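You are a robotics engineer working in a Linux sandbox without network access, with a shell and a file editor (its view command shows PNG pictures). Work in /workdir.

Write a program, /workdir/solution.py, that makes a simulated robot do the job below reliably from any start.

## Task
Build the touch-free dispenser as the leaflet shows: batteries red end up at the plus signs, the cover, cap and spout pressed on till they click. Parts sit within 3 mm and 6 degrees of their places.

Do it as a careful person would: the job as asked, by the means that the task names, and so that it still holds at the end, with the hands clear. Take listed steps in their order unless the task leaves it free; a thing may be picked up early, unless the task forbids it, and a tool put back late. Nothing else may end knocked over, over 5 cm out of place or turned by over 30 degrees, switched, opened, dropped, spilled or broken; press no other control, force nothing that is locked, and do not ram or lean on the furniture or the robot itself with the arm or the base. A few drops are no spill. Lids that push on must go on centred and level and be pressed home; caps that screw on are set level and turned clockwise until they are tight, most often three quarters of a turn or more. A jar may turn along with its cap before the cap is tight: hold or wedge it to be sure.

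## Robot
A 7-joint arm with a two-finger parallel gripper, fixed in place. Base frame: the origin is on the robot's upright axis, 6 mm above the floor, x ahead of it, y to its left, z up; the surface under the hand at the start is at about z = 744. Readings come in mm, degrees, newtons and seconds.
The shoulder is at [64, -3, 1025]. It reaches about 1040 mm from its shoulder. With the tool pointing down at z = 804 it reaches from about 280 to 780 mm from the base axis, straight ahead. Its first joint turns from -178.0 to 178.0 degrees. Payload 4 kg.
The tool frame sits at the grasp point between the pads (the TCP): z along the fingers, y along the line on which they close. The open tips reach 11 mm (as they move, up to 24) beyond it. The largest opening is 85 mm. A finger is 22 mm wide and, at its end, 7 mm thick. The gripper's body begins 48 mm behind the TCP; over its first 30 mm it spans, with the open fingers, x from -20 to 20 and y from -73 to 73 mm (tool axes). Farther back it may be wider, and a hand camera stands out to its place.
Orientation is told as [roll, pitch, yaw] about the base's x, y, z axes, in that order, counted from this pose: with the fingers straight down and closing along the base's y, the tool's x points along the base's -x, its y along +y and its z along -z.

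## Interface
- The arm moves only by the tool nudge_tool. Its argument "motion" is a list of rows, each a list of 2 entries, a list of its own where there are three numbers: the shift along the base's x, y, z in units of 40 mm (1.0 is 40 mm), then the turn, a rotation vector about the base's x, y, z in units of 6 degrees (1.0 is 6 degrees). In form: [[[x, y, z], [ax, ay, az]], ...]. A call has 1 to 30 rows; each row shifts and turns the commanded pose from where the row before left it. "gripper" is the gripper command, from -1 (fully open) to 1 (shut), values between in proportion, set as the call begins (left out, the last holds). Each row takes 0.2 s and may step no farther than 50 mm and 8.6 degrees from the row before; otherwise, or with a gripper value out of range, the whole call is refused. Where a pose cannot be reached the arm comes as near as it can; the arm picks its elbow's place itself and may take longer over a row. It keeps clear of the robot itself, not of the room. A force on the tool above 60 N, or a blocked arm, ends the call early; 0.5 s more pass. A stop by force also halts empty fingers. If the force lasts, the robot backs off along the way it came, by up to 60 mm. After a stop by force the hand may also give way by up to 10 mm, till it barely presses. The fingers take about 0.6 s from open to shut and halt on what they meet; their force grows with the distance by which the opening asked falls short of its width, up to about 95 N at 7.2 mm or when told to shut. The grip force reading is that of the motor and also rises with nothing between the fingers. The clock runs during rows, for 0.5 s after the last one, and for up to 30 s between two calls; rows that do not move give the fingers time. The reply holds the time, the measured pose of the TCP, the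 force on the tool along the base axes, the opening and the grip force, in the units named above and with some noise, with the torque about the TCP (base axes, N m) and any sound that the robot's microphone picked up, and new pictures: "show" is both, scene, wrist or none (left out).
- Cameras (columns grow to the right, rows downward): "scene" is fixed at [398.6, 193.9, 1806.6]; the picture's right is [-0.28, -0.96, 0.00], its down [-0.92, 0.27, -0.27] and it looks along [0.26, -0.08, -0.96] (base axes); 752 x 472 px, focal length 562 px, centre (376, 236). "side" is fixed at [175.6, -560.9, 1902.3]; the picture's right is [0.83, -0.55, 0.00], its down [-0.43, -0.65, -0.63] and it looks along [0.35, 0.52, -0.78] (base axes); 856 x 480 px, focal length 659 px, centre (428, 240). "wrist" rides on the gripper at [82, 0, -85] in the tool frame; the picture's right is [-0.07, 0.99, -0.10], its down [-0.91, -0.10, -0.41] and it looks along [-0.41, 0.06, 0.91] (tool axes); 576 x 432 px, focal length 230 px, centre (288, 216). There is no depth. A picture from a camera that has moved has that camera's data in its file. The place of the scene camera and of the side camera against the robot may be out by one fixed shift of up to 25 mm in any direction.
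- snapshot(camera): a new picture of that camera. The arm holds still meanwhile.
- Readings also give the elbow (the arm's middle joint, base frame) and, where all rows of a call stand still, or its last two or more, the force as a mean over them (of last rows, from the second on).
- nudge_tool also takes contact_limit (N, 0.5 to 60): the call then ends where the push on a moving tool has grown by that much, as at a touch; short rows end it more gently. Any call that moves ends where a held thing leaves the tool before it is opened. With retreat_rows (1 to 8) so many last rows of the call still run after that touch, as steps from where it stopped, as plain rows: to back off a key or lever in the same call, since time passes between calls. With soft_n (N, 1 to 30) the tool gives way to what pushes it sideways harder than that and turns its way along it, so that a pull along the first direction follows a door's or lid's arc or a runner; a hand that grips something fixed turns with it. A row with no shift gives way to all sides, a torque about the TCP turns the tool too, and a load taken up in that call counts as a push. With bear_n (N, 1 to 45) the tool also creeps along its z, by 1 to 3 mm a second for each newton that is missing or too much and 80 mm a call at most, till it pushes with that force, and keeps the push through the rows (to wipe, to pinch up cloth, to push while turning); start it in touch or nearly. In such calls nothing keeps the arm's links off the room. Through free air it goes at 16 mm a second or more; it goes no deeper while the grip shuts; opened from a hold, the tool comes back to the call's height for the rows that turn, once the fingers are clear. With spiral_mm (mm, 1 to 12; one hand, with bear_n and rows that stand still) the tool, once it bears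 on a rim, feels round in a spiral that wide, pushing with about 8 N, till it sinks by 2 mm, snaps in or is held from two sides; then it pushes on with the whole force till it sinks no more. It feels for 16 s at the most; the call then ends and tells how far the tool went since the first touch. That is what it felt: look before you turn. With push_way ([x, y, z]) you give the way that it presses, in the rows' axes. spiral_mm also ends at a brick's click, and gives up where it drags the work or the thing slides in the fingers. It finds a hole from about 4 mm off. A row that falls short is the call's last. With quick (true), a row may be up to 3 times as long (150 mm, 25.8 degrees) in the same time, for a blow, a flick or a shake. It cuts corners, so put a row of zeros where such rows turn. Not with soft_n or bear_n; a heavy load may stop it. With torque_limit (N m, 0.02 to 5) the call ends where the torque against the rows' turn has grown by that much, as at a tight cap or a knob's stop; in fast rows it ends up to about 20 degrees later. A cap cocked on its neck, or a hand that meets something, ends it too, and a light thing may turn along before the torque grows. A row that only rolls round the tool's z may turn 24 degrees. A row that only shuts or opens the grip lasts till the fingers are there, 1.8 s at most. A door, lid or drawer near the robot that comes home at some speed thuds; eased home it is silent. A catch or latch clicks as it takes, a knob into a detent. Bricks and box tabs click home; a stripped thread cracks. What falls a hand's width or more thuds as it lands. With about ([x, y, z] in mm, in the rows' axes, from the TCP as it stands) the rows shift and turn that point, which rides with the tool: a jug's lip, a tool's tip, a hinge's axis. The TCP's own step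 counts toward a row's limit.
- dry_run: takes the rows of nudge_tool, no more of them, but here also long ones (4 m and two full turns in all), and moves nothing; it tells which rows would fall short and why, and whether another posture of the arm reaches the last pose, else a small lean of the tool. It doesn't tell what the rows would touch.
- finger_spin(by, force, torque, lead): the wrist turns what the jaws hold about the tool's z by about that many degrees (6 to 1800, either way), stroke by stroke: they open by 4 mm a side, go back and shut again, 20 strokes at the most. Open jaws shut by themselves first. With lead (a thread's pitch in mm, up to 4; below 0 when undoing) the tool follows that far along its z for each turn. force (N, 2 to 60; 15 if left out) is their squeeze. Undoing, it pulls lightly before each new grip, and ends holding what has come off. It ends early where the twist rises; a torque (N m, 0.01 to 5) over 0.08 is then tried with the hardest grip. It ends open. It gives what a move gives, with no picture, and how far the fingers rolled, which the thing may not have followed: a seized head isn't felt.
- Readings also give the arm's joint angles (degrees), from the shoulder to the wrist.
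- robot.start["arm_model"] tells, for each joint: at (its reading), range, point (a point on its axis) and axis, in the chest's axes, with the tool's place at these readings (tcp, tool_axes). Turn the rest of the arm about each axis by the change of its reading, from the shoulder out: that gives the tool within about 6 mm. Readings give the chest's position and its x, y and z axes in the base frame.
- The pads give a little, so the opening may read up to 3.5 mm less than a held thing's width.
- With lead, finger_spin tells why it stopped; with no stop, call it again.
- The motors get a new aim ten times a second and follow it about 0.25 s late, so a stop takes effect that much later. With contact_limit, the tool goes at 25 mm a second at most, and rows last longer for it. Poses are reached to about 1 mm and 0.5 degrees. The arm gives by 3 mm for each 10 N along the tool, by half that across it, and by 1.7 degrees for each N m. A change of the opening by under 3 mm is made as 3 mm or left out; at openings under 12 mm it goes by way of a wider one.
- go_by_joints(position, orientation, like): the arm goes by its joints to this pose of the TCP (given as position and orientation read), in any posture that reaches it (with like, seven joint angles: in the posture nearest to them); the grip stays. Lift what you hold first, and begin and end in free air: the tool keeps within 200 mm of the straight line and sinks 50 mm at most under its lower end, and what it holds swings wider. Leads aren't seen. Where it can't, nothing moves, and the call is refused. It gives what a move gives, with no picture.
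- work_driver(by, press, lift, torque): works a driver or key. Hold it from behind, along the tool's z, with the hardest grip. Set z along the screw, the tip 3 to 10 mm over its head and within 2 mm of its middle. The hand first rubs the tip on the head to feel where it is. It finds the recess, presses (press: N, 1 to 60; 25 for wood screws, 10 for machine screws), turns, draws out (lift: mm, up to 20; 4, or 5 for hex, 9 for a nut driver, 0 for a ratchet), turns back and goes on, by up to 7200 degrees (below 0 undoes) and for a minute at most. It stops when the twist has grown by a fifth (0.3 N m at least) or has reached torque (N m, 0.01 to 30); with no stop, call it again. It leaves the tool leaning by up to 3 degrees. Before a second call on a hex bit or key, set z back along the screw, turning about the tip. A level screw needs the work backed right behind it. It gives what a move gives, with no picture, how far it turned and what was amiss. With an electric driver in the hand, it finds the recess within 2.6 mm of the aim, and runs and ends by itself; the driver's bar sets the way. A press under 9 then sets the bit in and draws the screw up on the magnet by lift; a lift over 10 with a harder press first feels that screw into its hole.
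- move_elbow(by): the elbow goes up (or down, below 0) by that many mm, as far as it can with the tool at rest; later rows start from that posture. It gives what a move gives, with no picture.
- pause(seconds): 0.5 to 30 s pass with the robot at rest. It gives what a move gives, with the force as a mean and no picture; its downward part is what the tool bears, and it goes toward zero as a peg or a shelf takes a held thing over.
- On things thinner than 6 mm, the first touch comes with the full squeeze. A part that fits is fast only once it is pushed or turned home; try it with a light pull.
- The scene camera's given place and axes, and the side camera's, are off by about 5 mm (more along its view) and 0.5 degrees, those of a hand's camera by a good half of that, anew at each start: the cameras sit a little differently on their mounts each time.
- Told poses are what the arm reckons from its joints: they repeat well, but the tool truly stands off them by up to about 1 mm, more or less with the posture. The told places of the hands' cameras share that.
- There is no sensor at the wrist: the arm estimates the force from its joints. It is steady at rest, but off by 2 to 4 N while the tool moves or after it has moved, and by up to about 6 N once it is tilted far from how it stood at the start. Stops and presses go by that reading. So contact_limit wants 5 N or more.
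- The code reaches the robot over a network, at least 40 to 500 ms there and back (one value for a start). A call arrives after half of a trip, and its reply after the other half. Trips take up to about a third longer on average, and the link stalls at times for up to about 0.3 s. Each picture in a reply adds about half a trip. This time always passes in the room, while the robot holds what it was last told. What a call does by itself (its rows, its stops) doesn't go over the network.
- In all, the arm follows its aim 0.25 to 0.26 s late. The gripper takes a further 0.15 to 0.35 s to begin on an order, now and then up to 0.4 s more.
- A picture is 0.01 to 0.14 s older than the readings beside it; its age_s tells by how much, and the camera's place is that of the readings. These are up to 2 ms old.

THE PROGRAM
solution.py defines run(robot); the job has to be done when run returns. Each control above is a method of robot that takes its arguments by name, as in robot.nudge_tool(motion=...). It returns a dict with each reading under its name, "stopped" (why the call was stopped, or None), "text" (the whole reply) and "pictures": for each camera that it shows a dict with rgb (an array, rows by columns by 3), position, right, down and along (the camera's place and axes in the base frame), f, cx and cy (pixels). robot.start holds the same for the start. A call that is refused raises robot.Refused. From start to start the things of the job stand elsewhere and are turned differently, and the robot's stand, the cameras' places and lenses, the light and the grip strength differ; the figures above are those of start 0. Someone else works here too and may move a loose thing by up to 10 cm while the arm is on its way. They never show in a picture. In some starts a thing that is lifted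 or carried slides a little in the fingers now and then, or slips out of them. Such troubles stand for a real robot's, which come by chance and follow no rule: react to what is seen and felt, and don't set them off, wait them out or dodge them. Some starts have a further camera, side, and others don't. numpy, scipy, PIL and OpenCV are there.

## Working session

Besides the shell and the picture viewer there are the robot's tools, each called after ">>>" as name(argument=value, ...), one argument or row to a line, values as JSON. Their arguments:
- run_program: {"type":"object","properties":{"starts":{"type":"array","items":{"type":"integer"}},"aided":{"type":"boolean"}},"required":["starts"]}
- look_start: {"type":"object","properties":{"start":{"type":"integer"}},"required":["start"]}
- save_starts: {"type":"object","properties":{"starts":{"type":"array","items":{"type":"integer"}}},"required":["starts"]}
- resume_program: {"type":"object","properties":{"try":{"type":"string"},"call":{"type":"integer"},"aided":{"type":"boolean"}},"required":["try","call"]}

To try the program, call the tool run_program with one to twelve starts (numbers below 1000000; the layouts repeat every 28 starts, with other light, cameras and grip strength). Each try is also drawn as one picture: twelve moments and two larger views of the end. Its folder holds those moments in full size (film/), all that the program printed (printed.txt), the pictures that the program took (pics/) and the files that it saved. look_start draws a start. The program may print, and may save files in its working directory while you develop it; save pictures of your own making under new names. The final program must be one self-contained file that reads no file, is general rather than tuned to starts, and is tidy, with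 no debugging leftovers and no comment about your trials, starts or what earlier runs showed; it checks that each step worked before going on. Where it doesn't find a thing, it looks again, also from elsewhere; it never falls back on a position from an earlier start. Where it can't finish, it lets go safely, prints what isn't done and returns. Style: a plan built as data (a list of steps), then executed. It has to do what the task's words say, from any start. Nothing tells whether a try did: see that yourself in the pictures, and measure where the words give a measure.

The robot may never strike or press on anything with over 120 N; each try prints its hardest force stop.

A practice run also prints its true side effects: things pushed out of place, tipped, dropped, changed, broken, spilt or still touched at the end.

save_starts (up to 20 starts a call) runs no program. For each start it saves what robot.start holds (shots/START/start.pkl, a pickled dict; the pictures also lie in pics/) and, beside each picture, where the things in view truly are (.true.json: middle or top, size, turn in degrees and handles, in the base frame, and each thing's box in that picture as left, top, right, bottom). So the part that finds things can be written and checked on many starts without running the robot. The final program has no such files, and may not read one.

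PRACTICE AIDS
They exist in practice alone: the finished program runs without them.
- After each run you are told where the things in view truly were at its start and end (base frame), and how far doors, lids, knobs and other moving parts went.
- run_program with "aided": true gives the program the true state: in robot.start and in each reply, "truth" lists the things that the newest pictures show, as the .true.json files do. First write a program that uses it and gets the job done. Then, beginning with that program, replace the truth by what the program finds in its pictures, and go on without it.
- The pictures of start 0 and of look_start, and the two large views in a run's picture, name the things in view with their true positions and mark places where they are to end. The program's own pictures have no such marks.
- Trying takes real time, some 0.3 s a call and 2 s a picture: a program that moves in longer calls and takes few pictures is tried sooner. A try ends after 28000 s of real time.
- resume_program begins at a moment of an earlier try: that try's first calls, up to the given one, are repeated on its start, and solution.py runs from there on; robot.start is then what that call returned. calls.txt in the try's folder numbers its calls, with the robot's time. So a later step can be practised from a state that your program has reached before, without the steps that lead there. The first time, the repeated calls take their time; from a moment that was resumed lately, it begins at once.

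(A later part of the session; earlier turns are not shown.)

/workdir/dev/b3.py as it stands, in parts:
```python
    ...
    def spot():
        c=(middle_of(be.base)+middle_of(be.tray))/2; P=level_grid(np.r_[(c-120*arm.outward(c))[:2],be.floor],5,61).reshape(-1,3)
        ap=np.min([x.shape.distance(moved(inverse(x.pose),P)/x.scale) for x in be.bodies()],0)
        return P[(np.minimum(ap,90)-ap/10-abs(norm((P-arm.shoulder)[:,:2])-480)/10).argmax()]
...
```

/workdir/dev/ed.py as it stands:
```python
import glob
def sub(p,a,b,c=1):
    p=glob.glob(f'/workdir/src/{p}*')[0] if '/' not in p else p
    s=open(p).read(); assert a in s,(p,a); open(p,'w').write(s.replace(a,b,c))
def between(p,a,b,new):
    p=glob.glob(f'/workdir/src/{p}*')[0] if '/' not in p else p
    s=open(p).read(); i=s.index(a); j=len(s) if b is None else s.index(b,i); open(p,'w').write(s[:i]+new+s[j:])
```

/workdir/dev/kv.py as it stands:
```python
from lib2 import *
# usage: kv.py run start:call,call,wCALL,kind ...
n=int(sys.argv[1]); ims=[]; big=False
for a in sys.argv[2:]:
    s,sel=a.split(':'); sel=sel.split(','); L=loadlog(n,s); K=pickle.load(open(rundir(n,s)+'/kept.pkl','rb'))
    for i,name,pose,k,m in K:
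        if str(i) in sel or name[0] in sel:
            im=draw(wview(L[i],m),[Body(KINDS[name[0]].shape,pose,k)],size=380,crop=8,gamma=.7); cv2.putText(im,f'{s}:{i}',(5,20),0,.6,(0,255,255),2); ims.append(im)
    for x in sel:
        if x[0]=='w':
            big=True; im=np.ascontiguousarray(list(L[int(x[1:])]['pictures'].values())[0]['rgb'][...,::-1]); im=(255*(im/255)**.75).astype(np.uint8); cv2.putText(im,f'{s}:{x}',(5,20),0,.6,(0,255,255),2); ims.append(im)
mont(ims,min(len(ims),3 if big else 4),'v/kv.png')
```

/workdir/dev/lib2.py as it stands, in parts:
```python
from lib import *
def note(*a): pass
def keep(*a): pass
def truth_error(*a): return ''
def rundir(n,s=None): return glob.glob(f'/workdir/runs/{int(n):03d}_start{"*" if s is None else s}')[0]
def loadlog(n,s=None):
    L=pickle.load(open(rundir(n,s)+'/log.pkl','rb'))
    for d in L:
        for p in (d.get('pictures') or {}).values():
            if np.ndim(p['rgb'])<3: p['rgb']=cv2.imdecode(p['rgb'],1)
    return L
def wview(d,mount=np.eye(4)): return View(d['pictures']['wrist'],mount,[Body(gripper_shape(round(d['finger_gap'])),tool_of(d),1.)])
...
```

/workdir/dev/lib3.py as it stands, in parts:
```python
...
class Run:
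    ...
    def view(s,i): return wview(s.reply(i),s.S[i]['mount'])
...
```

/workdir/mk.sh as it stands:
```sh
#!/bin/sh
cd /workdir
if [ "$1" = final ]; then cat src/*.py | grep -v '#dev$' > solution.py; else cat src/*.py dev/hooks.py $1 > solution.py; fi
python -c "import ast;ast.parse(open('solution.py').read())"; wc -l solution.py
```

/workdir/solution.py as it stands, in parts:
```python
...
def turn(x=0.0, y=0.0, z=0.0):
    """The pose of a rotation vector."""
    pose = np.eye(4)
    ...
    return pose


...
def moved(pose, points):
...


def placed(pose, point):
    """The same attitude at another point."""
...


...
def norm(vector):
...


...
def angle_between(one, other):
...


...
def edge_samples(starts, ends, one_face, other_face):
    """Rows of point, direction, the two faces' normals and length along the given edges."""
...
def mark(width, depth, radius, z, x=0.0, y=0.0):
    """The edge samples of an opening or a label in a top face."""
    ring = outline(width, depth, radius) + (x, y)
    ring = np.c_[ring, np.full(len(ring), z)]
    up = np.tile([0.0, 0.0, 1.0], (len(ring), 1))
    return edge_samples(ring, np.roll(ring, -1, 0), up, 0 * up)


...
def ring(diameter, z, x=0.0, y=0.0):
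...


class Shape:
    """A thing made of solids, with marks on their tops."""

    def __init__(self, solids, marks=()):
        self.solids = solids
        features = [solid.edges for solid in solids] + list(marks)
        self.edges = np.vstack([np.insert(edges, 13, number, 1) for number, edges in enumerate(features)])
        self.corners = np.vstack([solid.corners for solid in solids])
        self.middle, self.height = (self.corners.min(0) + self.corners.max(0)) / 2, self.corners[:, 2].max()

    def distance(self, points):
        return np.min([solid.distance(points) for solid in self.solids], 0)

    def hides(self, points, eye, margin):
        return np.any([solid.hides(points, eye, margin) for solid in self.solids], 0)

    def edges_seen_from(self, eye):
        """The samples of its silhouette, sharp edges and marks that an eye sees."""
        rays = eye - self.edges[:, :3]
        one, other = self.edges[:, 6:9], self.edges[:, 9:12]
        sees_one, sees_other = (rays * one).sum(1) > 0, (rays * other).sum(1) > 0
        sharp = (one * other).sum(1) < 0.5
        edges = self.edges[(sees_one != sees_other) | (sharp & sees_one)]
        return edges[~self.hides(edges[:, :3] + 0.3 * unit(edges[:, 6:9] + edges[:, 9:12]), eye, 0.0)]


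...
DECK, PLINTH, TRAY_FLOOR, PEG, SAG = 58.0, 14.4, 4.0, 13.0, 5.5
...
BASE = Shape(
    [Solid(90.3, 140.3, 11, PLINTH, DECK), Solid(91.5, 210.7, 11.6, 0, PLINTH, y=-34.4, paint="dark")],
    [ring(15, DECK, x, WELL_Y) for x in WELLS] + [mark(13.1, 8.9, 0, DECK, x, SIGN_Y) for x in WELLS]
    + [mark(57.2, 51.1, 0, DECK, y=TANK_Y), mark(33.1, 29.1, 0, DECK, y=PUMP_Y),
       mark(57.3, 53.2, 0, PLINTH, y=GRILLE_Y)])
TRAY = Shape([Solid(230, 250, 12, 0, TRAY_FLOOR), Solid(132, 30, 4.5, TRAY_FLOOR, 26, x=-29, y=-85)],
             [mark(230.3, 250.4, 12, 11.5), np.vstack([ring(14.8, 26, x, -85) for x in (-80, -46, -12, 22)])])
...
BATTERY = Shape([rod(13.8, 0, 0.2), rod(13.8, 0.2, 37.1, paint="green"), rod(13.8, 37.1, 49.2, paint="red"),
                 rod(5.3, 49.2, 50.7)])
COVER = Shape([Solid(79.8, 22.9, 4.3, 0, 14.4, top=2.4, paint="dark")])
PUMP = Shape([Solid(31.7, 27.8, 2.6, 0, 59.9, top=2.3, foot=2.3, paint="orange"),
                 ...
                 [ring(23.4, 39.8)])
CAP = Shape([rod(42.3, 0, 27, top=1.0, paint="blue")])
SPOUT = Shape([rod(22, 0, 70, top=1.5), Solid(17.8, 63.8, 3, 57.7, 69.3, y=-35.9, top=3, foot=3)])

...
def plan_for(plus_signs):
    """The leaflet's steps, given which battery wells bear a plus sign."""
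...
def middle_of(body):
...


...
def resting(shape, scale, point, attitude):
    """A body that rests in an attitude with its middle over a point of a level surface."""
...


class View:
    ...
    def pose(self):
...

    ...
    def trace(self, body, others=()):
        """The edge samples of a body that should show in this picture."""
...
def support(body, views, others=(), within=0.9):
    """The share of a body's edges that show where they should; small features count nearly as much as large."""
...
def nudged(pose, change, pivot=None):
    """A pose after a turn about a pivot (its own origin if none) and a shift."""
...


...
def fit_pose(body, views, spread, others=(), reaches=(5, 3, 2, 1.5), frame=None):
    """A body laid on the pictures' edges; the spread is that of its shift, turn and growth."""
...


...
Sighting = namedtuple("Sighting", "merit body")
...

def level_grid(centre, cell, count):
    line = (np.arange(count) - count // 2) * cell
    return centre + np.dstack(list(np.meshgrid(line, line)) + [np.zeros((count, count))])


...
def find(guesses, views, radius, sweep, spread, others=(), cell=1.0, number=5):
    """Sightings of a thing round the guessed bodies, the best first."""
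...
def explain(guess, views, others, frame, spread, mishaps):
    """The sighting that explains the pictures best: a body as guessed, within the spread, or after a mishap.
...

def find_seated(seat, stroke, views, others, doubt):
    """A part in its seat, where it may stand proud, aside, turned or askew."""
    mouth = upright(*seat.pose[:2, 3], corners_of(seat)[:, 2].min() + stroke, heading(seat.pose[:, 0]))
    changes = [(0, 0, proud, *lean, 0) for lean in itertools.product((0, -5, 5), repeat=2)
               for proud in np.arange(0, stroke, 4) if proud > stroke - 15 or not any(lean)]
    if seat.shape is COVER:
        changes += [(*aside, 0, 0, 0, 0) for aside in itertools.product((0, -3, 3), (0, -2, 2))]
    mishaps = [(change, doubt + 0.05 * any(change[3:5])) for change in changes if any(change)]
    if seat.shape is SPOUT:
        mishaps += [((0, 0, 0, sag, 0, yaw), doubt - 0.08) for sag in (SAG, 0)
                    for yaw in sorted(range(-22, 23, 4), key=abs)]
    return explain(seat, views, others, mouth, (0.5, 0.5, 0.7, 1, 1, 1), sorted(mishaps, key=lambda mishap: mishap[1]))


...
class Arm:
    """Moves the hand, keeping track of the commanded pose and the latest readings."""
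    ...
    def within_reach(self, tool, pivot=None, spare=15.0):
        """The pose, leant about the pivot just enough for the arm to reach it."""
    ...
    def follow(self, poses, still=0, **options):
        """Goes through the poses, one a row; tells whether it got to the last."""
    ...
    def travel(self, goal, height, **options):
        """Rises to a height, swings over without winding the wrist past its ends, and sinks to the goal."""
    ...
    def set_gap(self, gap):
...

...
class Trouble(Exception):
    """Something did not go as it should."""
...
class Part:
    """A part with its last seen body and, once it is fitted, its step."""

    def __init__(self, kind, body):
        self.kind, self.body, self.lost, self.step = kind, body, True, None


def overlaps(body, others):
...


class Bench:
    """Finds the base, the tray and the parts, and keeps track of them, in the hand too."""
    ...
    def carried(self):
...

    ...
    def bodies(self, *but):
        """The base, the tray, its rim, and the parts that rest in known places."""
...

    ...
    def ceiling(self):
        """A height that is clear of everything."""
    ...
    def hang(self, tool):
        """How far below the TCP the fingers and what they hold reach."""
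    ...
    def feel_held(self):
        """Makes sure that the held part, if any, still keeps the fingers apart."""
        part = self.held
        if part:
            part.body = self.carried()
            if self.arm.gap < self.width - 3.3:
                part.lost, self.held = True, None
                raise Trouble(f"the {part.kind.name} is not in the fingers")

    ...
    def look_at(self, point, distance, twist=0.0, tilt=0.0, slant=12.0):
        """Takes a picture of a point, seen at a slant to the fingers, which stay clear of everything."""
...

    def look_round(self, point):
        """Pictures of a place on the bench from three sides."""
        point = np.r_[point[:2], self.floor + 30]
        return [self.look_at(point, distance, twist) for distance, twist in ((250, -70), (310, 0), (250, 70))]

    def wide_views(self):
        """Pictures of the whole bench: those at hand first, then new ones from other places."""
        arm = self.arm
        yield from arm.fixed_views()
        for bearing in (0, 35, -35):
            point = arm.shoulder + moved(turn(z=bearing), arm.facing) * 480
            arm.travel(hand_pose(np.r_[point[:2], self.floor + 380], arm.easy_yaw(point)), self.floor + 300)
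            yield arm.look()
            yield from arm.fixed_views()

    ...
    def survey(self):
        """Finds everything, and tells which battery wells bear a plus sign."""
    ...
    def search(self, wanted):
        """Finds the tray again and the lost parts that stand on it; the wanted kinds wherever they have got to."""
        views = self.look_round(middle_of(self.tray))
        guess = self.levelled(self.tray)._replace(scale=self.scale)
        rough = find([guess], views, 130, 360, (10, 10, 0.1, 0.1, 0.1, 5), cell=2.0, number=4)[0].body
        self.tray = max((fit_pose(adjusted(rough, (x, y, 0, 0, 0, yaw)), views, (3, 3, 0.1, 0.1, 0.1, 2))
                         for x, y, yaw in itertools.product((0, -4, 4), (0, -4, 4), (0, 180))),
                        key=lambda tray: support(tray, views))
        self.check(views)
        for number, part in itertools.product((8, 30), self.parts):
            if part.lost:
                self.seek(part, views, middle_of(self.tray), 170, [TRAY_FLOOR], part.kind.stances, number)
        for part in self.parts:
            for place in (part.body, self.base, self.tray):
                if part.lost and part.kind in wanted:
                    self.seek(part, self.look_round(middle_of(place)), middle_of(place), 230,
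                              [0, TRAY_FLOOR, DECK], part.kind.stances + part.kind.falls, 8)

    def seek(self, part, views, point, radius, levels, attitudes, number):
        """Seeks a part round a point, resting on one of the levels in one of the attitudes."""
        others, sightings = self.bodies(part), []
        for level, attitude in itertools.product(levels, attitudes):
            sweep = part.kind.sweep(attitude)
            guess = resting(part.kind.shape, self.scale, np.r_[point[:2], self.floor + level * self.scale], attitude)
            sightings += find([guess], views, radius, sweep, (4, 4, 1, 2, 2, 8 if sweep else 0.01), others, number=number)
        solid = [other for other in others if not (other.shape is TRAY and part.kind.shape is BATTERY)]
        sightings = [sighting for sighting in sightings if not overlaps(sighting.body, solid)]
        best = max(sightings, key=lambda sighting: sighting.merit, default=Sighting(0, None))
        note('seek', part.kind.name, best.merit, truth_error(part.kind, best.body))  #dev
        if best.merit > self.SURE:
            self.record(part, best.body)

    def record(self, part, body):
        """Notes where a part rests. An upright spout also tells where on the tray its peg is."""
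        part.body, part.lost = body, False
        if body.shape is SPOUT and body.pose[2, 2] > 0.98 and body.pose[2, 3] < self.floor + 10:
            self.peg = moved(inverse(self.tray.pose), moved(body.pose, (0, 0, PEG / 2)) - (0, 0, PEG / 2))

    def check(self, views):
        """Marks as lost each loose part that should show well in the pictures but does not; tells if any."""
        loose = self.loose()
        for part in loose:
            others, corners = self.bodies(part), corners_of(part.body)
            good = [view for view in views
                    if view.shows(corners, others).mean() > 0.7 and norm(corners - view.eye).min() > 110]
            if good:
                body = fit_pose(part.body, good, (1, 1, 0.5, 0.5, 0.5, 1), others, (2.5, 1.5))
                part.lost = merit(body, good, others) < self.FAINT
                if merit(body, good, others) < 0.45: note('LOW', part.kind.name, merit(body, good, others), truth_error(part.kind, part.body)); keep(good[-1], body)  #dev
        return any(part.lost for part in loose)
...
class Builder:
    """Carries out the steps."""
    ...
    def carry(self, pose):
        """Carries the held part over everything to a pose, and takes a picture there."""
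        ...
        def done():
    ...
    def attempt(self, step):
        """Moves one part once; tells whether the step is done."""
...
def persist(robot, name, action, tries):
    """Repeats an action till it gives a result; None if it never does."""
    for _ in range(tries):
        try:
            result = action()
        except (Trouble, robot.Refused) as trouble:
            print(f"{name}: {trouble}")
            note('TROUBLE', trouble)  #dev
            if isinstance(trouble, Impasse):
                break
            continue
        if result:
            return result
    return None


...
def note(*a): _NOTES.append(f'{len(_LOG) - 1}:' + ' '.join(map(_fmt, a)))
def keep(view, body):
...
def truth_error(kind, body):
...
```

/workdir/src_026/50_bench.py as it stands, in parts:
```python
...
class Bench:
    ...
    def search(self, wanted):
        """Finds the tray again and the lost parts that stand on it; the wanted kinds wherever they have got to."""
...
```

```bash
cd /workdir && python - <<'E'
import pickle
for d,i in (('026_start12',307),('026_start12',281),('027_start12',100),('027_start12',150),('023_start20',217)):
    L=pickle.load(open(f'runs/{d}/log.pkl','rb')); x=L[i]
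    print(d,i,'stopped=',x['stopped'],'rows',len(x['call'][1]['motion']),'dt',round(x['t']-L[i-1]['t'],1),[k for k in x if k not in L[i-1]]); print('   ',[l for l in x['text'].split('\n') if l.split(':')[0] not in ('t','position','orientation','wrist_force','ft_torque','joint angles','elbow','chest position','chest axes')])
E
```

```text
026_start12 307 stopped= stopped in row 11: the held thing left the tool; the commanded pose is now the measured one rows 30 dt 2.5 ['heard', 'stopped in row 11']
    ['finger_gap: 15.9', 'gripper_force: 0.0', "joints allow a turn about the tool's z of: [170.0, -330.0]", 'heard: thud', 'stopped in row 11: the held thing left the tool; the commanded pose is now the measured one']
026_start12 281 stopped= stopped in row 5: the held thing left the tool; the commanded pose is now the measured one rows 5 dt 1.4 ['stopped in row 5']
    ['finger_gap: 13.3', 'gripper_force: 0.1', "joints allow a turn about the tool's z of: [190.0, -220.0]", 'stopped in row 5: the held thing left the tool; the commanded pose is now the measured one']
027_start12 100 stopped= stopped in row 22: the held thing left the tool; the commanded pose is now the measured one rows 30 dt 5.0 ['heard', 'stopped in row 22']
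    ['finger_gap: 37.7', 'gripper_force: 0.0', "joints allow a turn about the tool's z of: [110.0, -350.0]", 'heard: thud', 'stopped in row 22: the held thing left the tool; the commanded pose is now the measured one']
027_start12 150 stopped= stopped in row 12: the held thing left the tool; the commanded pose is now the measured one rows 15 dt 2.8 ['heard', 'stopped in row 12']
    ['finger_gap: 15.5', 'gripper_force: 0.0', "joints allow a turn about the tool's z of: [190.0, -260.0]", 'heard: thud', 'stopped in row 12: the held thing left the tool; the commanded pose is now the measured one']
023_start20 217 stopped= stopped in row 23: the held thing left the tool; the commanded pose is now the measured one rows 30 dt 5.1 ['stopped in row 23']
    ['finger_gap: 47.6', 'gripper_force: 0.0', "joints allow a turn about the tool's z of: [240.0, -190.0]", 'stopped in row 23: the held thing left the tool; the commanded pose is now the measured one']
```

```bash
cd /workdir && export OMP_NUM_THREADS=1 PYTHONPATH=$PYTHONPATH:dev && cat > /tmp/e.py <<'E'
from ed import *
sub('10','"""The edge samples of an opening or a label in a top face."""','"""The edge samples of an opening or a label in a top face or, at no height, in the underside."""')
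sub('10','''    up = np.tile([0.0, 0.0, 1.0], (len(ring), 1))
    return edge_samples(ring, np.roll(ring, -1, 0), up, 0 * up)''','''    face = np.tile([0.0, 0.0, 1.0 if z else -1.0], (len(ring), 1))
    return edge_samples(ring, np.roll(ring, -1, 0), face, 0 * face)''')
sub('10','with marks on their tops','with marks on their faces')
sub('25','top=2.4, paint="dark")])','top=2.4, paint="dark")], [mark(75.4, 18.6, 2, 0)])')
sub('25','top=1.0, paint="blue")])','top=1.0, paint="blue")], [ring(37.6, 0)])')
sub('25','y=-35.9, top=3, foot=3)])','y=-35.9, top=3, foot=3)], [ring(11, 0)])')
sub('50','''    """A part with its last seen body and, once it is fitted, its step."""''','''    """A part with its last seen body and, once it is fitted, its step. A lost one may have fallen, too."""''')
sub('50','self.kind, self.body, self.lost, self.step = kind, body, True, None','self.kind, self.body, self.lost, self.fallen, self.step = kind, body, True, False, None')
sub('50','part.lost, self.held = True, None','part.lost, part.fallen, self.held = True, True, None')
between('50','    def look_round','    def wide_views','''    def look_round(self, point, distance=250):
        """Pictures of a place on the bench from three sides."""
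        point = np.r_[point[:2], self.floor + 30]
        return [self.look_at(point, distance + more, twist) for more, twist in ((0, -70), (60, 0), (0, 70))]

''')
between('50','        for number, part in itertools.product((8, 30)','    def record','''        for number, part in itertools.product((8, 30), self.parts):
            if part.lost and not part.fallen:
                best = self.seek(part, views, middle_of(self.tray), 170, [TRAY_FLOOR], part.kind.stances, number)[0]
                if best.merit > self.SURE:
                    self.record(part, best.body)
        for part in self.parts:
            if part.lost and part.kind in wanted:
                self.hunt(part)

    def seek(self, part, views, point, radius, levels, attitudes, number):
        """Sightings of a part round a point, resting on one of the levels in one of the attitudes; the best first."""
        others, sightings = self.bodies(part), []
        for level, attitude in itertools.product(levels, attitudes):
            sweep = part.kind.sweep(attitude)
            guess = resting(part.kind.shape, self.scale, np.r_[point[:2], self.floor + level * self.scale], attitude)
            sightings += find([guess], views, radius, sweep, (4, 4, 1, 2, 2, 8 if sweep else 0.01), others,
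                              number=number)
        solid = [other for other in others if not (other.shape is TRAY and part.kind.shape is BATTERY)]
        sightings = [sighting for sighting in sightings if not overlaps(sighting.body, solid)]
        sightings = sorted(sightings, key=lambda sighting: -sighting.merit) or [Sighting(0, part.body)]
        note('seek', part.kind.name, sightings[0].merit, truth_error(part.kind, sightings[0].body))  #dev
        return sightings

    def hunt(self, part):
        """Seeks a part that may have fallen: round where it was last, then all over the bench."""
        arm, attitudes, tried = self.arm, part.kind.stances + part.kind.falls, []
        places = [middle_of(body) for body in (part.body, self.base, self.tray)]
        places += [arm.shoulder + moved(turn(z=bearing), arm.facing) * 430 for bearing in (-35, 0, 35)]
        for place in places:
            for found, body in self.seek(part, self.look_round(place), place, 230, [2, DECK], attitudes, 6)[:4]:
                if found > self.FAINT and all(norm(middle_of(body) - spot) > 30 for spot in tried):
                    tried.append(middle_of(body))
                    found, body = self.examine(part, middle_of(body))
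                    if found > self.SURE:
                        self.record(part, body)
                        return

    def examine(self, part, spot):
        """A sighting from close by of a part that may lie at a spot in any way, leaning on something too."""
        views, others = self.look_round(spot, 170), self.bodies(part)
        levels, attitudes = [DECK if spot[2] > self.floor + DECK else 2], part.kind.stances + part.kind.falls
        sightings = [find_leaning(self.seek(part, views, spot, 30, levels, [attitude], 4)[0].body, views, others)
                     for attitude in attitudes]
        best = max(sightings, key=lambda sighting: sighting.merit * edge_count(sighting.body, views, others) ** 0.3)
        note('EXAMINE', part.kind.name, spot, [s.merit for s in sightings], best.merit, truth_error(part.kind, best.body), angle_between(best.body.pose[:3, 2], (0, 0, 1))); keep(views[-1], best.body)  #dev
        return best

''')
sub('35','''def level_grid(''','''def edge_count(body, views, others=()):
    return sum(view.trace(body, others).weights.sum() for view in views)


def level_grid(''')
sub('35','''def find_seated(''','''def find_leaning(guess, views, others):
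    """A fallen part, which may have come to rest with one end on something."""
    mishaps = [((0.1, 0.1, lean / 4, *moved(turn(z=way + 1), (lean, 0, 0.1))), 0.06)
               for lean in (12, 25, 40) for way in range(0, 360, 45)]
    return explain(guess, views, others, None, (2, 2, 2, 2, 2, 3), mishaps)


def find_seated(''')
E
python /tmp/e.py && cat > dev/t_drop.py <<'E'
def _run(robot):
    bench = Bench(Arm(robot)); builder = Builder(bench); arm = bench.arm
    rng = np.random.default_rng(int(abs(robot.start['position'][0]) * 10))
    plan = plan_for(bench.survey()); armed = [False]; carry = builder.carry
    def dropping(pose):
        if armed[0]:
            armed[0] = False; part = bench.held
            high = rng.random() < 0.4; f = rng.random() * 0.6 * high
            p = arm.aim[:3, 3] * (1 - f) + (pose @ bench.grip)[:3, 3] * f
            p[2] = bench.ceiling() + bench.hang(arm.aim) if high else p[2] + 25
            w = rng.uniform(0, 6.28)
            goal = arm.within_reach(nudged(placed(arm.aim, p), (0, 0, 0, *(25 if high else 12) * np.array([np.cos(w), np.sin(w)]), 0)))
            arm.travel(goal, p[2]); part.body = bench.carried(); arm.set_gap(bench.width + 8); arm.follow([], still=6)
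            part.lost, part.fallen, bench.held = True, True, None
            note('DROPPED', part.kind.name, high, truth_error(part.kind, part.body))
            raise Trouble('practice drop')
        return carry(pose)
    builder.carry = dropping; done = set()
    for step in plan:
        if step.host is not BASE and step.host not in done: continue
        armed[0] = step.name not in ('battery 2', 'battery 4')
        ok = persist(robot, step.name, lambda: builder.attempt(step), 5)
        note('RESULT', step.name, ok)
        if ok: done.add(step.kind.shape)
        else:
            persist(robot, 'x', builder.let_go, 2)
            bench.parts = [p for p in bench.parts if not (p.lost and p.fallen)]
E
./mk.sh dev/t_drop.py; sed -i 's/print(f"{name}: {trouble}")/pass/' solution.py
python - <<'E'
from lib3 import *
r=Run(27,12); b=r.bench(72); p=[p for p in b.parts if p.kind.name=='cover'][0]
V=[r.view(i) for i in (68,70,72)]
body=fit_pose(p.body,V,(2,2,1,1,1,2))
for w,d in itertools.product((73,74,75,76),(16,17,18,19)):
    s=Shape(COVER.solids,[mark(w,d,2,0)]); print(w,d,round(support(body._replace(shape=s),V),2),end='; ')
b=r.bench(102); p=[p for p in b.parts if p.kind.name=='cap'][0]; V=[r.view(i) for i in (102,104)]
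import time; t=time.time()
S=b.seek(p,V,middle_of(p.body)*0+(487,200,0),230,[2,DECK],p.kind.stances+p.kind.falls,6); print(time.time()-t,[(round(s.merit,2),middle_of(s.body).round()) for s in S[:4]])
t=time.time(); s=find_leaning(S[0].body,V,b.bodies(p)); print(time.time()-t,s.merit,middle_of(s.body),angle_between(s.body.pose[:3,2],(0,0,1)))
E
```

```text
1789 solution.py
73 16 0.52; 73 17 0.83; 73 18 0.88; 73 19 0.78; 74 16 0.54; 74 17 0.86; 74 18 0.91; 74 19 0.81; 75 16 0.58; 75 17 0.89; 75 18 0.94; 75 19 0.82; 76 16 0.59; 76 17 0.89; 76 18 0.93; 76 19 0.81; 5.092764854431152 [(np.float64(0.48), array([484., 219., 774.])), (np.float64(0.41), array([491., 222., 774.])), (np.float64(0.4), array([482., 218., 774.])), (np.float64(0.34), array([491., 222., 774.]))]
0.4063091278076172 0.9055657716185967 [486.78 219.49 779.34] 20.98503810935109
```

```bash
cd /workdir && sed -i 's/mark(75.4, 18.6, 2, 0)/mark(75.4, 18, 2, 0)/' src/25_things.py && ./mk.sh dev/t_drop.py && sed -i 's/print(f"{name}: {trouble}")/pass/' solution.py
```

```text
1789 solution.py
```

>>> run_program(
  starts=[24,25,26],
  aided=true,
)

```text
start 24: the program ran to its end; ended at 3147 s after 823 calls; force stops 0; side effects: none; picture: runs/028_start24/film.png
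truly, at the start (base frame, mm): dispenser base middle [666.0, -124.0, 770.0], turned -124.0 degrees; battery middle [668.0, 212.0, 770.0], turned 150.0 degrees; battery middle [640.0, 187.0, 770.0], turned -42.0 degrees; battery middle [614.0, 166.0, 770.0], turned -174.0 degrees; battery middle [608.0, 138.0, 770.0], turned -142.0 degrees; drip grille middle [762.0, 109.0, 754.0], turned 167.0 degrees; pump cartridge middle [694.0, 114.0, 781.0], turned 61.0 degrees; soap tank middle [800.0, 175.0, 793.0], turned -40.0 degrees; tank strainer middle [610.0, 60.0, 765.0], turned 140.0 degrees; battery cover middle [705.0, 165.0, 753.0], turned 13.0 degrees; tank cap middle [676.0, 56.0, 759.0], turned 53.0 degrees; dispenser spout middle [762.0, 48.0, 778.0], turned -99.0 degrees; jar lid middle [631.0, -318.0, 771.0], turned -14.0 degrees; travel jar middle [631.0, -318.0, 758.0], turned -14.0 degrees
truly, at the end (base frame, mm): dispenser base middle [666.0, -123.0, 770.0], turned -124.0 degrees; battery middle [721.0, -190.0, 783.0], turned -135.0 degrees; battery middle [740.0, -162.0, 783.0], turned -38.0 degrees; battery middle [477.0, -158.0, 766.0], turned 135.0 degrees; battery middle [448.0, 140.0, 749.0], turned 158.0 degrees; drip grille middle [612.0, -87.0, 756.0], turned -124.0 degrees; pump cartridge middle [489.0, -1.0, 777.0], turned 28.0 degrees; soap tank middle [742.0, 269.0, 775.0], turned 81.0 degrees; tank strainer middle [611.0, 60.0, 765.0], turned 140.0 degrees; battery cover middle [738.0, -168.0, 804.0], turned 57.0 degrees; tank cap middle [677.0, 55.0, 759.0], turned 53.0 degrees; dispenser spout middle [762.0, 47.0, 778.0], turned -99.0 degrees; white spray button middle [730.0, 336.0, 851.0], slid to -0.0 (shut 0.0, open 5.0);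 spray hood middle [730.0, 336.0, 848.0], turned 28.0 degrees; spray top middle [730.0, 336.0, 795.0], turned 28.0 degrees; dispenser parts tray middle [713.0, 131.0, 755.0], turned -99.0 degrees
truly, parts that move: white spray button slides from 0 (shut) to 5 (open) mm: -0 at the start, -0 to -0 on the way, -0 at the end; blue spray button slides from 0 (shut) to 5 (open) mm: -0 at the start, -0 to -0 on the way, -0 at the end; soap pump slides from 0 (shut) to 11 (open) mm: -0 at the start, -0 to -0 on the way, -0 at the end; pump swivel turns from 0 (shut) to 360 (open) degrees: 0 at the start, 0 to 0 on the way, 0 at the end

start 25: the program ran to its end; ended at 4264 s after 945 calls; force stops 0; side effects: td pump was dropped, not set down; picture: runs/028_start25/film.png
truly, at the start (base frame, mm): dispenser base middle [193.0, -547.0, 779.0], turned -178.0 degrees; battery middle [477.0, -480.0, 779.0], turned 54.0 degrees; battery middle [423.0, -500.0, 779.0], turned -86.0 degrees; battery middle [390.0, -500.0, 779.0], turned 112.0 degrees; battery middle [348.0, -478.0, 779.0], turned -62.0 degrees; drip grille middle [365.0, -639.0, 763.0], turned -20.0 degrees; pump cartridge middle [367.0, -558.0, 790.0], turned -90.0 degrees; soap tank middle [434.0, -665.0, 802.0], turned -100.0 degrees; tank strainer middle [322.0, -501.0, 774.0], turned 175.0 degrees; battery cover middle [426.0, -561.0, 762.0], turned -53.0 degrees; tank cap middle [296.0, -556.0, 768.0], turned 155.0 degrees; dispenser spout middle [301.0, -643.0, 787.0], turned 180.0 degrees; dispenser parts tray middle [378.0, -581.0, 763.0], turned 180.0 degrees
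truly, at the end (base frame, mm): dispenser base middle [193.0, -547.0, 779.0], turned -178.0 degrees; battery middle [170.0, -633.0, 793.0], turned -124.0 degrees; battery middle [204.0, -631.0, 793.0], turned -84.0 degrees; battery middle [407.0, -472.0, 762.0], turned 86.0 degrees; battery middle [221.0, -631.0, 793.0], turned 75.0 degrees; drip grille middle [191.0, -480.0, 765.0], turned 2.0 degrees; pump cartridge middle [376.0, -525.0, 787.0], turned -90.0 degrees; soap tank middle [298.0, -496.0, 795.0], turned 59.0 degrees; tank strainer middle [332.0, -476.0, 774.0], turned 144.0 degrees; battery cover middle [340.0, -568.0, 762.0], turned -65.0 degrees; tank cap middle [297.0, -556.0, 768.0], turned 155.0 degrees; dispenser spout middle [302.0, -641.0, 786.0], turned 178.0 degrees; dispenser parts tray middle [378.0, -581.0, 764.0], turned 180.0 degrees; jar lid middle [-56.0, -597.0, 780.0], turned -106.0 degrees; travel jar middle [-56.0, -597.0, 767.0], turned -106.0 degrees; sponge middle [-74.0, -687.0, 767.0]
truly, parts that move: white spray button slides from 0 (shut) to 5 (open) mm: -0 at the start, -0 to -0 on the way, -0 at the end; blue spray button slides from 0 (shut) to 5 (open) mm: -0 at the start, -0 to -0 on the way, -0 at the end

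start 26: the program ran to its end; ended at 2559 s after 800 calls; force stops 0; side effects: none; picture: runs/028_start26/film.png
truly, at the start (base frame, mm): dispenser base middle [571.0, 49.0, 770.0], turned 57.0 degrees; battery middle [563.0, 453.0, 770.0], turned -92.0 degrees; battery middle [566.0, 398.0, 770.0], turned -98.0 degrees; battery middle [541.0, 375.0, 770.0], turned 168.0 degrees; battery middle [576.0, 311.0, 770.0], turned -101.0 degrees; drip grille middle [699.0, 317.0, 754.0], turned 91.0 degrees; pump cartridge middle [605.0, 332.0, 781.0], turned 20.0 degrees; soap tank middle [709.0, 415.0, 793.0], turned 1.0 degrees; tank strainer middle [555.0, 264.0, 764.0], turned -67.0 degrees; battery cover middle [632.0, 381.0, 752.0], turned 166.0 degrees; tank cap middle [605.0, 277.0, 758.0], turned 103.0 degrees; dispenser spout middle [698.0, 262.0, 778.0], turned -96.0 degrees; dispenser parts tray middle [644.0, 346.0, 754.0], turned -96.0 degrees
truly, at the end (base frame, mm): dispenser base middle [571.0, 49.0, 770.0], turned 57.0 degrees; battery middle [514.0, 118.0, 783.0], turned -170.0 degrees; battery middle [495.0, 89.0, 783.0], turned -40.0 degrees; battery middle [505.0, 103.0, 783.0], turned -174.0 degrees; battery middle [486.0, 74.0, 783.0], turned -163.0 degrees; drip grille middle [627.0, 12.0, 755.0], turned -123.0 degrees; pump cartridge middle [582.0, 43.0, 798.0], turned 57.0 degrees; soap tank middle [539.0, 70.0, 823.0], turned -123.0 degrees; tank strainer middle [598.0, 136.0, 757.0], turned 51.0 degrees; battery cover middle [587.0, 305.0, 752.0], turned -169.0 degrees; tank cap middle [460.0, 197.0, 754.0], turned 97.0 degrees; dispenser spout middle [705.0, 227.0, 760.0], turned 107.0 degrees; dispenser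 parts tray middle [643.0, 346.0, 754.0], turned -96.0 degrees; jar lid middle [579.0, -124.0, 770.0], turned -11.0 degrees; travel jar middle [579.0, -124.0, 757.0], turned -11.0 degrees; sponge middle [691.0, -111.0, 758.0]
truly, parts that move: white spray button slides from 0 (shut) to 5 (open) mm: -0 at the start, -0 to -0 on the way, -0 at the end; blue spray button slides from 0 (shut) to 5 (open) mm: -0 at the start, -0 to -0 on the way, -0 at the end
```

```bash
cd /workdir && cat > dev/dr.py <<'E'
import sys,re,glob
n=int(sys.argv[1])
for s in sys.argv[2:]:
    print('---',s); last=None; ph=0
    for l in open(f'runs/{n:03d}_start{s}/notes.txt'):
        l=l.strip()
        if 'EXAMINE' in l:
            m=re.search(r'\] \[(.*?)\] ([\d.]+) (T\[(.*?)\].*)?',l)
            if float(m[2])<.66 and (not m[4] or max(abs(float(v)) for v in m[4].split(','))>45): ph+=1; continue
            l=l.split(':')[0]+f':EX [{m[1]}] {m[3]}'
        elif ':==' in l: l=re.sub(r' w [\d.]+ t [\d.]+','',l)
        elif not re.search('DROPPED|TROUBLE|RESULT|Error|Traceback',l) or 'practice' in l: continue
        key=re.sub(r'[-\d.]+','',l)
        if key==last and 'TROUBLE' in l: continue
        last=key; print((f'({ph} ph) ' if ph else '')+l[:130]); ph=0
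E
python dev/dr.py 28 24 26
```

```text
--- 24
19:== battery 1 battery 6.11 True lean 6.51
21:TROUBLE the battery is not where it was
29:== battery 1 battery 6.09 True lean 5.98
34:TROUBLE the battery is not where it was
43:== battery 1 battery 6.09 True lean 5.93
48:TROUBLE the battery is not where it was
57:== battery 1 battery 6.09 True lean 5.90
62:TROUBLE the battery is not where it was
71:== battery 1 battery 6.08 True lean 5.71
73:TROUBLE the battery is not where it was
73:RESULT battery 1 None
80:== battery 2 battery 4.83 True lean 5.40
102:RESULT battery 2 True
102:== battery 3 battery 6.12 True lean 0.56
105:TROUBLE the battery is not where it was
112:== battery 3 battery 6.12 True lean 0.48
124:DROPPED battery True T[-9.7,0.4,-145.1] t90
146:EX [0.38 0.51 0.95] T[0.6,-0.5,-0.4] t90 87.48
146:== battery 3 battery 6.13 True lean 1.06
156:TROUBLE the battery is not in the fingers
176:EX [0.36 0.42 0.95] T[0.6,0.4,-0.8] t90 87.57
185:== battery 3 battery 20.35 False lean 21.48
202:== battery 3 battery 6.36 True lean 0.29
205:TROUBLE something near the battery is not where it was
205:RESULT battery 3 None
225:EX [0.36 0.41 0.93] T[0.6,0.5,-0.3] t90 86.85
225:== battery 4 battery 4.64 True lean 1.97
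242:RESULT battery 4 True
242:== cover cover 2.90 True lean 1.43
245:TROUBLE something near the cover is not where it was
252:== cover cover 2.90 True lean 1.44
264:DROPPED cover False T[1.4,-4.2,-49.6] y-14 t0
285:EX [0.86 0.29 0.58 0.84] T[0.8,-0.9,1.9] y-2 t0 179.49
293:TROUBLE the cover cannot be gripped
308:== cover cover 36.79 False lean 25.35
347:EX [0.24 0.92 0.25 0.25] T[0.8,-0.4,-2.0] y-58 t90 90.05
351:== cover cover 12.06 True lean 48.05
396:TROUBLE the cover is not in its place
396:RESULT cover None
396:== pump pump 0.73 True lean 0.95
409:DROPPED pump True T[18.5,86.3,-143.6] y-73 t90
431:EX [0.42 0.91 0.83 0.87 0.86 0.85] T[-0.2,-0.5,0.9] y-2 t90 87.72
439:== pump pump 10.90 False lean 8.29
469:== pump pump 10.36 False lean 41.85
493:== pump pump 1.27 True lean 0.27
504:TROUBLE the pump is not in the fingers
526:EX [0.36 0.95 0.89 0.85 0.89 0.86] T[0.7,0.1,-1.0] y-2 t90 91.08
530:== pump pump 12.52 False lean 43.08
547:RESULT pump None
547:== grille grille 3.58 True lean 5.72
550:TROUBLE the grille is not where it was
557:== grille grille 4.12 True lean 12.00
570:DROPPED grille True T[12.5,0.8,-120.7] y28 t0
591:EX [0.97 0.68 0.83 0.90] T[0.6,-0.7,0.1] y-2 t0 1.32
595:== grille grille 8.74 True lean 2.73
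608:TROUBLE the base is not where it was
608:== grille grille 0.70 True lean 0.32
619:RESULT grille True
627:== tank tank 2.23 True lean 18.62
639:DROPPED tank True T[-50.2,111.2,-142.4] y-63 t100
685:TROUBLE no tank is to be found
823:RESULT tank None
--- 26
32:EX [0.81 0.35 0.17] T[0.7,-0.7,-0.3] t0 1.08
32:== battery 1 battery 5.76 True lean 0.73
44:DROPPED battery False T[18.0,20.2,-52.7] t180
64:EX [0.37 0.41 0.93] T[0.4,-0.7,-1.4] t90 87.06
64:== battery 1 battery 5.76 True lean 1.08
80:RESULT battery 1 True
80:== battery 2 battery 4.46 True lean 0.78
97:RESULT battery 2 True
101:== battery 3 battery 16.48 False lean 45.06
114:DROPPED battery True T[32.4,19.6,-135.2] t90
136:EX [0.31 0.34 0.96] T[0.5,-0.6,0.2] t90 87.55
145:== battery 3 battery 20.96 False lean 27.55
163:== battery 3 battery 5.96 True lean 0.26
185:RESULT battery 3 True
185:== battery 4 battery 4.35 True lean 1.01
206:RESULT battery 4 True
206:== cover cover 3.96 True lean 1.12
218:DROPPED cover True T[4.6,6.6,-124.8] y23 t180
(1 ph) 245:EX [0.78 0.64 0.63 0.80] T[0.8,-1.6,-0.2] y-1 t180 172.49
253:TROUBLE the cover cannot be gripped
277:RESULT cover None
277:== pump pump 0.43 True lean 0.45
280:TROUBLE something near the pump is not where it was
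287:== pump pump 0.43 True lean 0.48
299:DROPPED pump False T[4.8,-5.1,-65.8] y-38 t81
320:EX [0.47 0.65 0.82 0.59 0.71 0.77] T[0.7,-0.8,-0.3] y12 t81 80.40
324:== pump pump 13.22 False lean 32.46
329:TROUBLE the pump is not where it was
350:EX [0.38 0.66 0.87 0.75 0.85 0.64] T[0.6,-0.8,1.0] y68 t90 90.38
354:== pump pump 10.06 False lean 48.38
369:== pump pump 0.79 True lean 0.07
412:RESULT pump True
416:== grille grille 5.08 False lean 6.65
429:DROPPED grille True T[18.2,2.5,-128.4] y68 t0
450:EX [0.97 0.76 0.82 0.85] T[0.8,-1.1,0.1] y-1 t0 1.77
450:== grille grille 3.20 True lean 5.07
470:RESULT grille True
470:== tank tank 2.58 True lean 18.34
482:DROPPED tank False T[14.9,-14.8,-51.5] y-4 t0
503:EX [0.89 0.25 0.26] T[1.1,-1.0,-0.4] y-0 t0 0.18
503:== tank tank 2.67 True lean 17.97
519:RESULT tank True
519:== strainer strainer 5.36 True lean 0.96
531:DROPPED strainer False T[45.4,-136.3,-59.7] t85
552:EX [0.56 0.86 0.54] T[0.0,-0.7,-0.1] t85 83.49
560:TROUBLE the strainer cannot be gripped
584:RESULT strainer None
584:== cap cap 1.15 True lean 5.72
596:DROPPED cap False T[10.4,-64.2,-56.2] t180
618:EX [0.91 0.45 0.96] T[0.1,-1.0,-1.1] t180 179.29
626:== cap cap 19.63 False lean 41.78
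645:== cap cap 9.59 True lean 43.85
651:TROUBLE the cap is not where it was
672:EX [0.38 0.90 0.31] T[0.0,-0.9,-0.4] t90 90.71
676:== cap cap 9.87 True lean 42.71
699:TROUBLE the cap does not go in
699:== cap cap 4.48 True lean 47.80
707:TROUBLE the cap does not go in
707:RESULT cap None
717:== spout spout 1.05 True lean 8.99
731:DROPPED spout False T[6.2,-32.1,-66.1] y-157 t90
(1 ph) 759:EX [0.53 0.48 0.68 0.44 0.54] T[126.3,-106.2,6.8] y107 t90 90.98
763:== spout cover 4.88 False lean 1.51
767:TROUBLE the cover is not where it was
778:TROUBLE the spout cannot be gripped
800:RESULT spout None
```

```bash
cd /workdir && export OMP_NUM_THREADS=1 PYTHONPATH=$PYTHONPATH:dev && awk -F: '$1<=50' runs/028_start24/notes.txt | cut -c1-130; grep -h 'LOW' runs/028_start2[456]/notes.txt | cut -c1-100;  grep -B1 'TROUBLE.*is not where' runs/028_start2[456]/notes.txt | grep look | cut -c10-120; python dev/kv.py 28 24:w21,w31,w34,w105,w550,w245
```

```text
13:calib [-0.37 0.87 -0.06] [693.49 -141.25 741.89] 0.95 [1.00 0.97 0.94 0.99 0.99] [742.00]
13:signs [0.73 0.00 0.67 0.00]
19:seek tank 0.82 T[0.5,-2.3,-0.4] y-2 t0
19:seek spout 0.87 T[-2.7,-1.3,0.2] y-2 t3
19:seek pump 0.87 T[-0.0,0.6,-0.0] y-2 t0
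19:seek cap 0.94 T[-2.6,1.3,0.0] t0
19:seek strainer 0.91 T[-2.4,3.0,-0.5] t0
19:seek grille 0.97 T[-1.0,-1.4,-0.8] y-1 t0
19:seek cover 0.80 T[1.2,-0.8,1.5] y-3 t0
19:seek battery 0.90 T[1.4,2.4,0.2] t180
19:seek battery 0.90 T[0.3,3.0,-0.3] t0
19:seek battery 0.88 T[-0.3,2.5,-0.0] t0
19:seek battery 0.86 T[2.4,0.6,-0.1] t180
19:== battery 1 battery 6.11 True lean 6.51 w 13.22 t 63.20
21: look 0.49 [1.53 -0.95 0.01] T[-1.8,3.4,-0.1] t0 
21:TROUBLE the battery is not where it was
29:seek battery 0.86 T[0.4,2.6,0.3] t0
29:== battery 1 battery 6.09 True lean 5.98 w 13.22 t 107.30
31: look 0.53 [2.09 -1.32 0.01] T[-1.7,3.9,0.3] t0 
34: look 0.41 [-0.25 -0.36 0.10] T[-1.4,4.2,0.2] t0 
34:TROUBLE the battery is not where it was
43:seek battery 0.88 T[0.6,2.8,0.3] t0
43:== battery 1 battery 6.09 True lean 5.93 w 13.22 t 146.40
45: look 0.51 [2.26 -1.01 0.00] T[-1.7,3.8,0.3] t0 
48: look 0.41 [0.05 -0.06 0.02] T[-1.8,3.9,0.3] t0 
48:TROUBLE the battery is not where it was
205:LOW cap 0.28 T[-1.6,0.3,0.0] t0
212:LOW battery 0.28 T[0.6,0.4,-0.8] t90
245:LOW battery 0.24 T[0.6,0.5,-0.3] t90
333:LOW cover 0.31 T[0.7,-6.1,-6.4] y-11 t90
418:LOW cover 0.30 T[1.3,-1.0,-0.5] y-1 t0
493:LOW pump 0.33 T[-1.3,-0.1,-0.5] y1 t0
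557:LOW pump 0.33 T[-7.1,12.9,4.9] y-0 t0
606:LOW base 0.47
88:LOW battery 0.36 T[-1.0,-0.3,0.7] t180
255:LOW cover 0.38 T[0.7,4.9,-4.8] y5 t180
647:LOW cover 0.44 T[0.7,5.9,-4.8] y5 t180
699:LOW strainer 0.27 T[10.5,24.1,0.4] t2
226:LOW cap 0.34 T[6.5,-9.2,-0.5] t0
280:LOW cap 0.19 T[6.5,-9.2,-0.5] t0
420:LOW spout 0.40 T[-1.0,-2.2,-0.2] y-0 t4
start24/notes.txt-21: look 0.49 [1.53 -0.95 0.01] T[-1.8,3.4,-0.1] t0 
start24/notes.txt-34: look 0.41 [-0.25 -0.36 0.10] T[-1.4,4.2,0.2] t0 
start24/notes.txt-48: look 0.41 [0.05 -0.06 0.02] T[-1.8,3.9,0.3] t0 
start24/notes.txt-62: look 0.40 [-0.04 -0.21 0.07] T[-1.4,4.0,0.2] t0 
start24/notes.txt-73: look 0.44 [-0.86 -0.68 0.01] T[1.2,3.6,-0.3] t0 
start24/notes.txt-105: look 0.38 [-0.76 -1.73 0.01] T[3.1,4.2,0.1] t0 
start24/notes.txt-550: look 0.46 [0.22 1.62 0.00] T[15.8,-2.0,-0.8] y-16 t0 
start25/notes.txt-604: look 0.11 [-0.09 0.03 -0.16] T[-42.6,74.2,-0.5] y1 t0 
start26/notes.txt-329: look 0.20 [-0.05 0.04 -0.08] T[22.2,21.2,-5.2] y-90 t90 
start26/notes.txt-651: look 0.47 [0.82 -0.28 -0.06] T[3.7,-0.8,-0.6] t90 
start26/notes.txt-767: look 0.47 [0.02 0.71 -0.22] T[0.6,-0.4,0.0] y4 t180 
```

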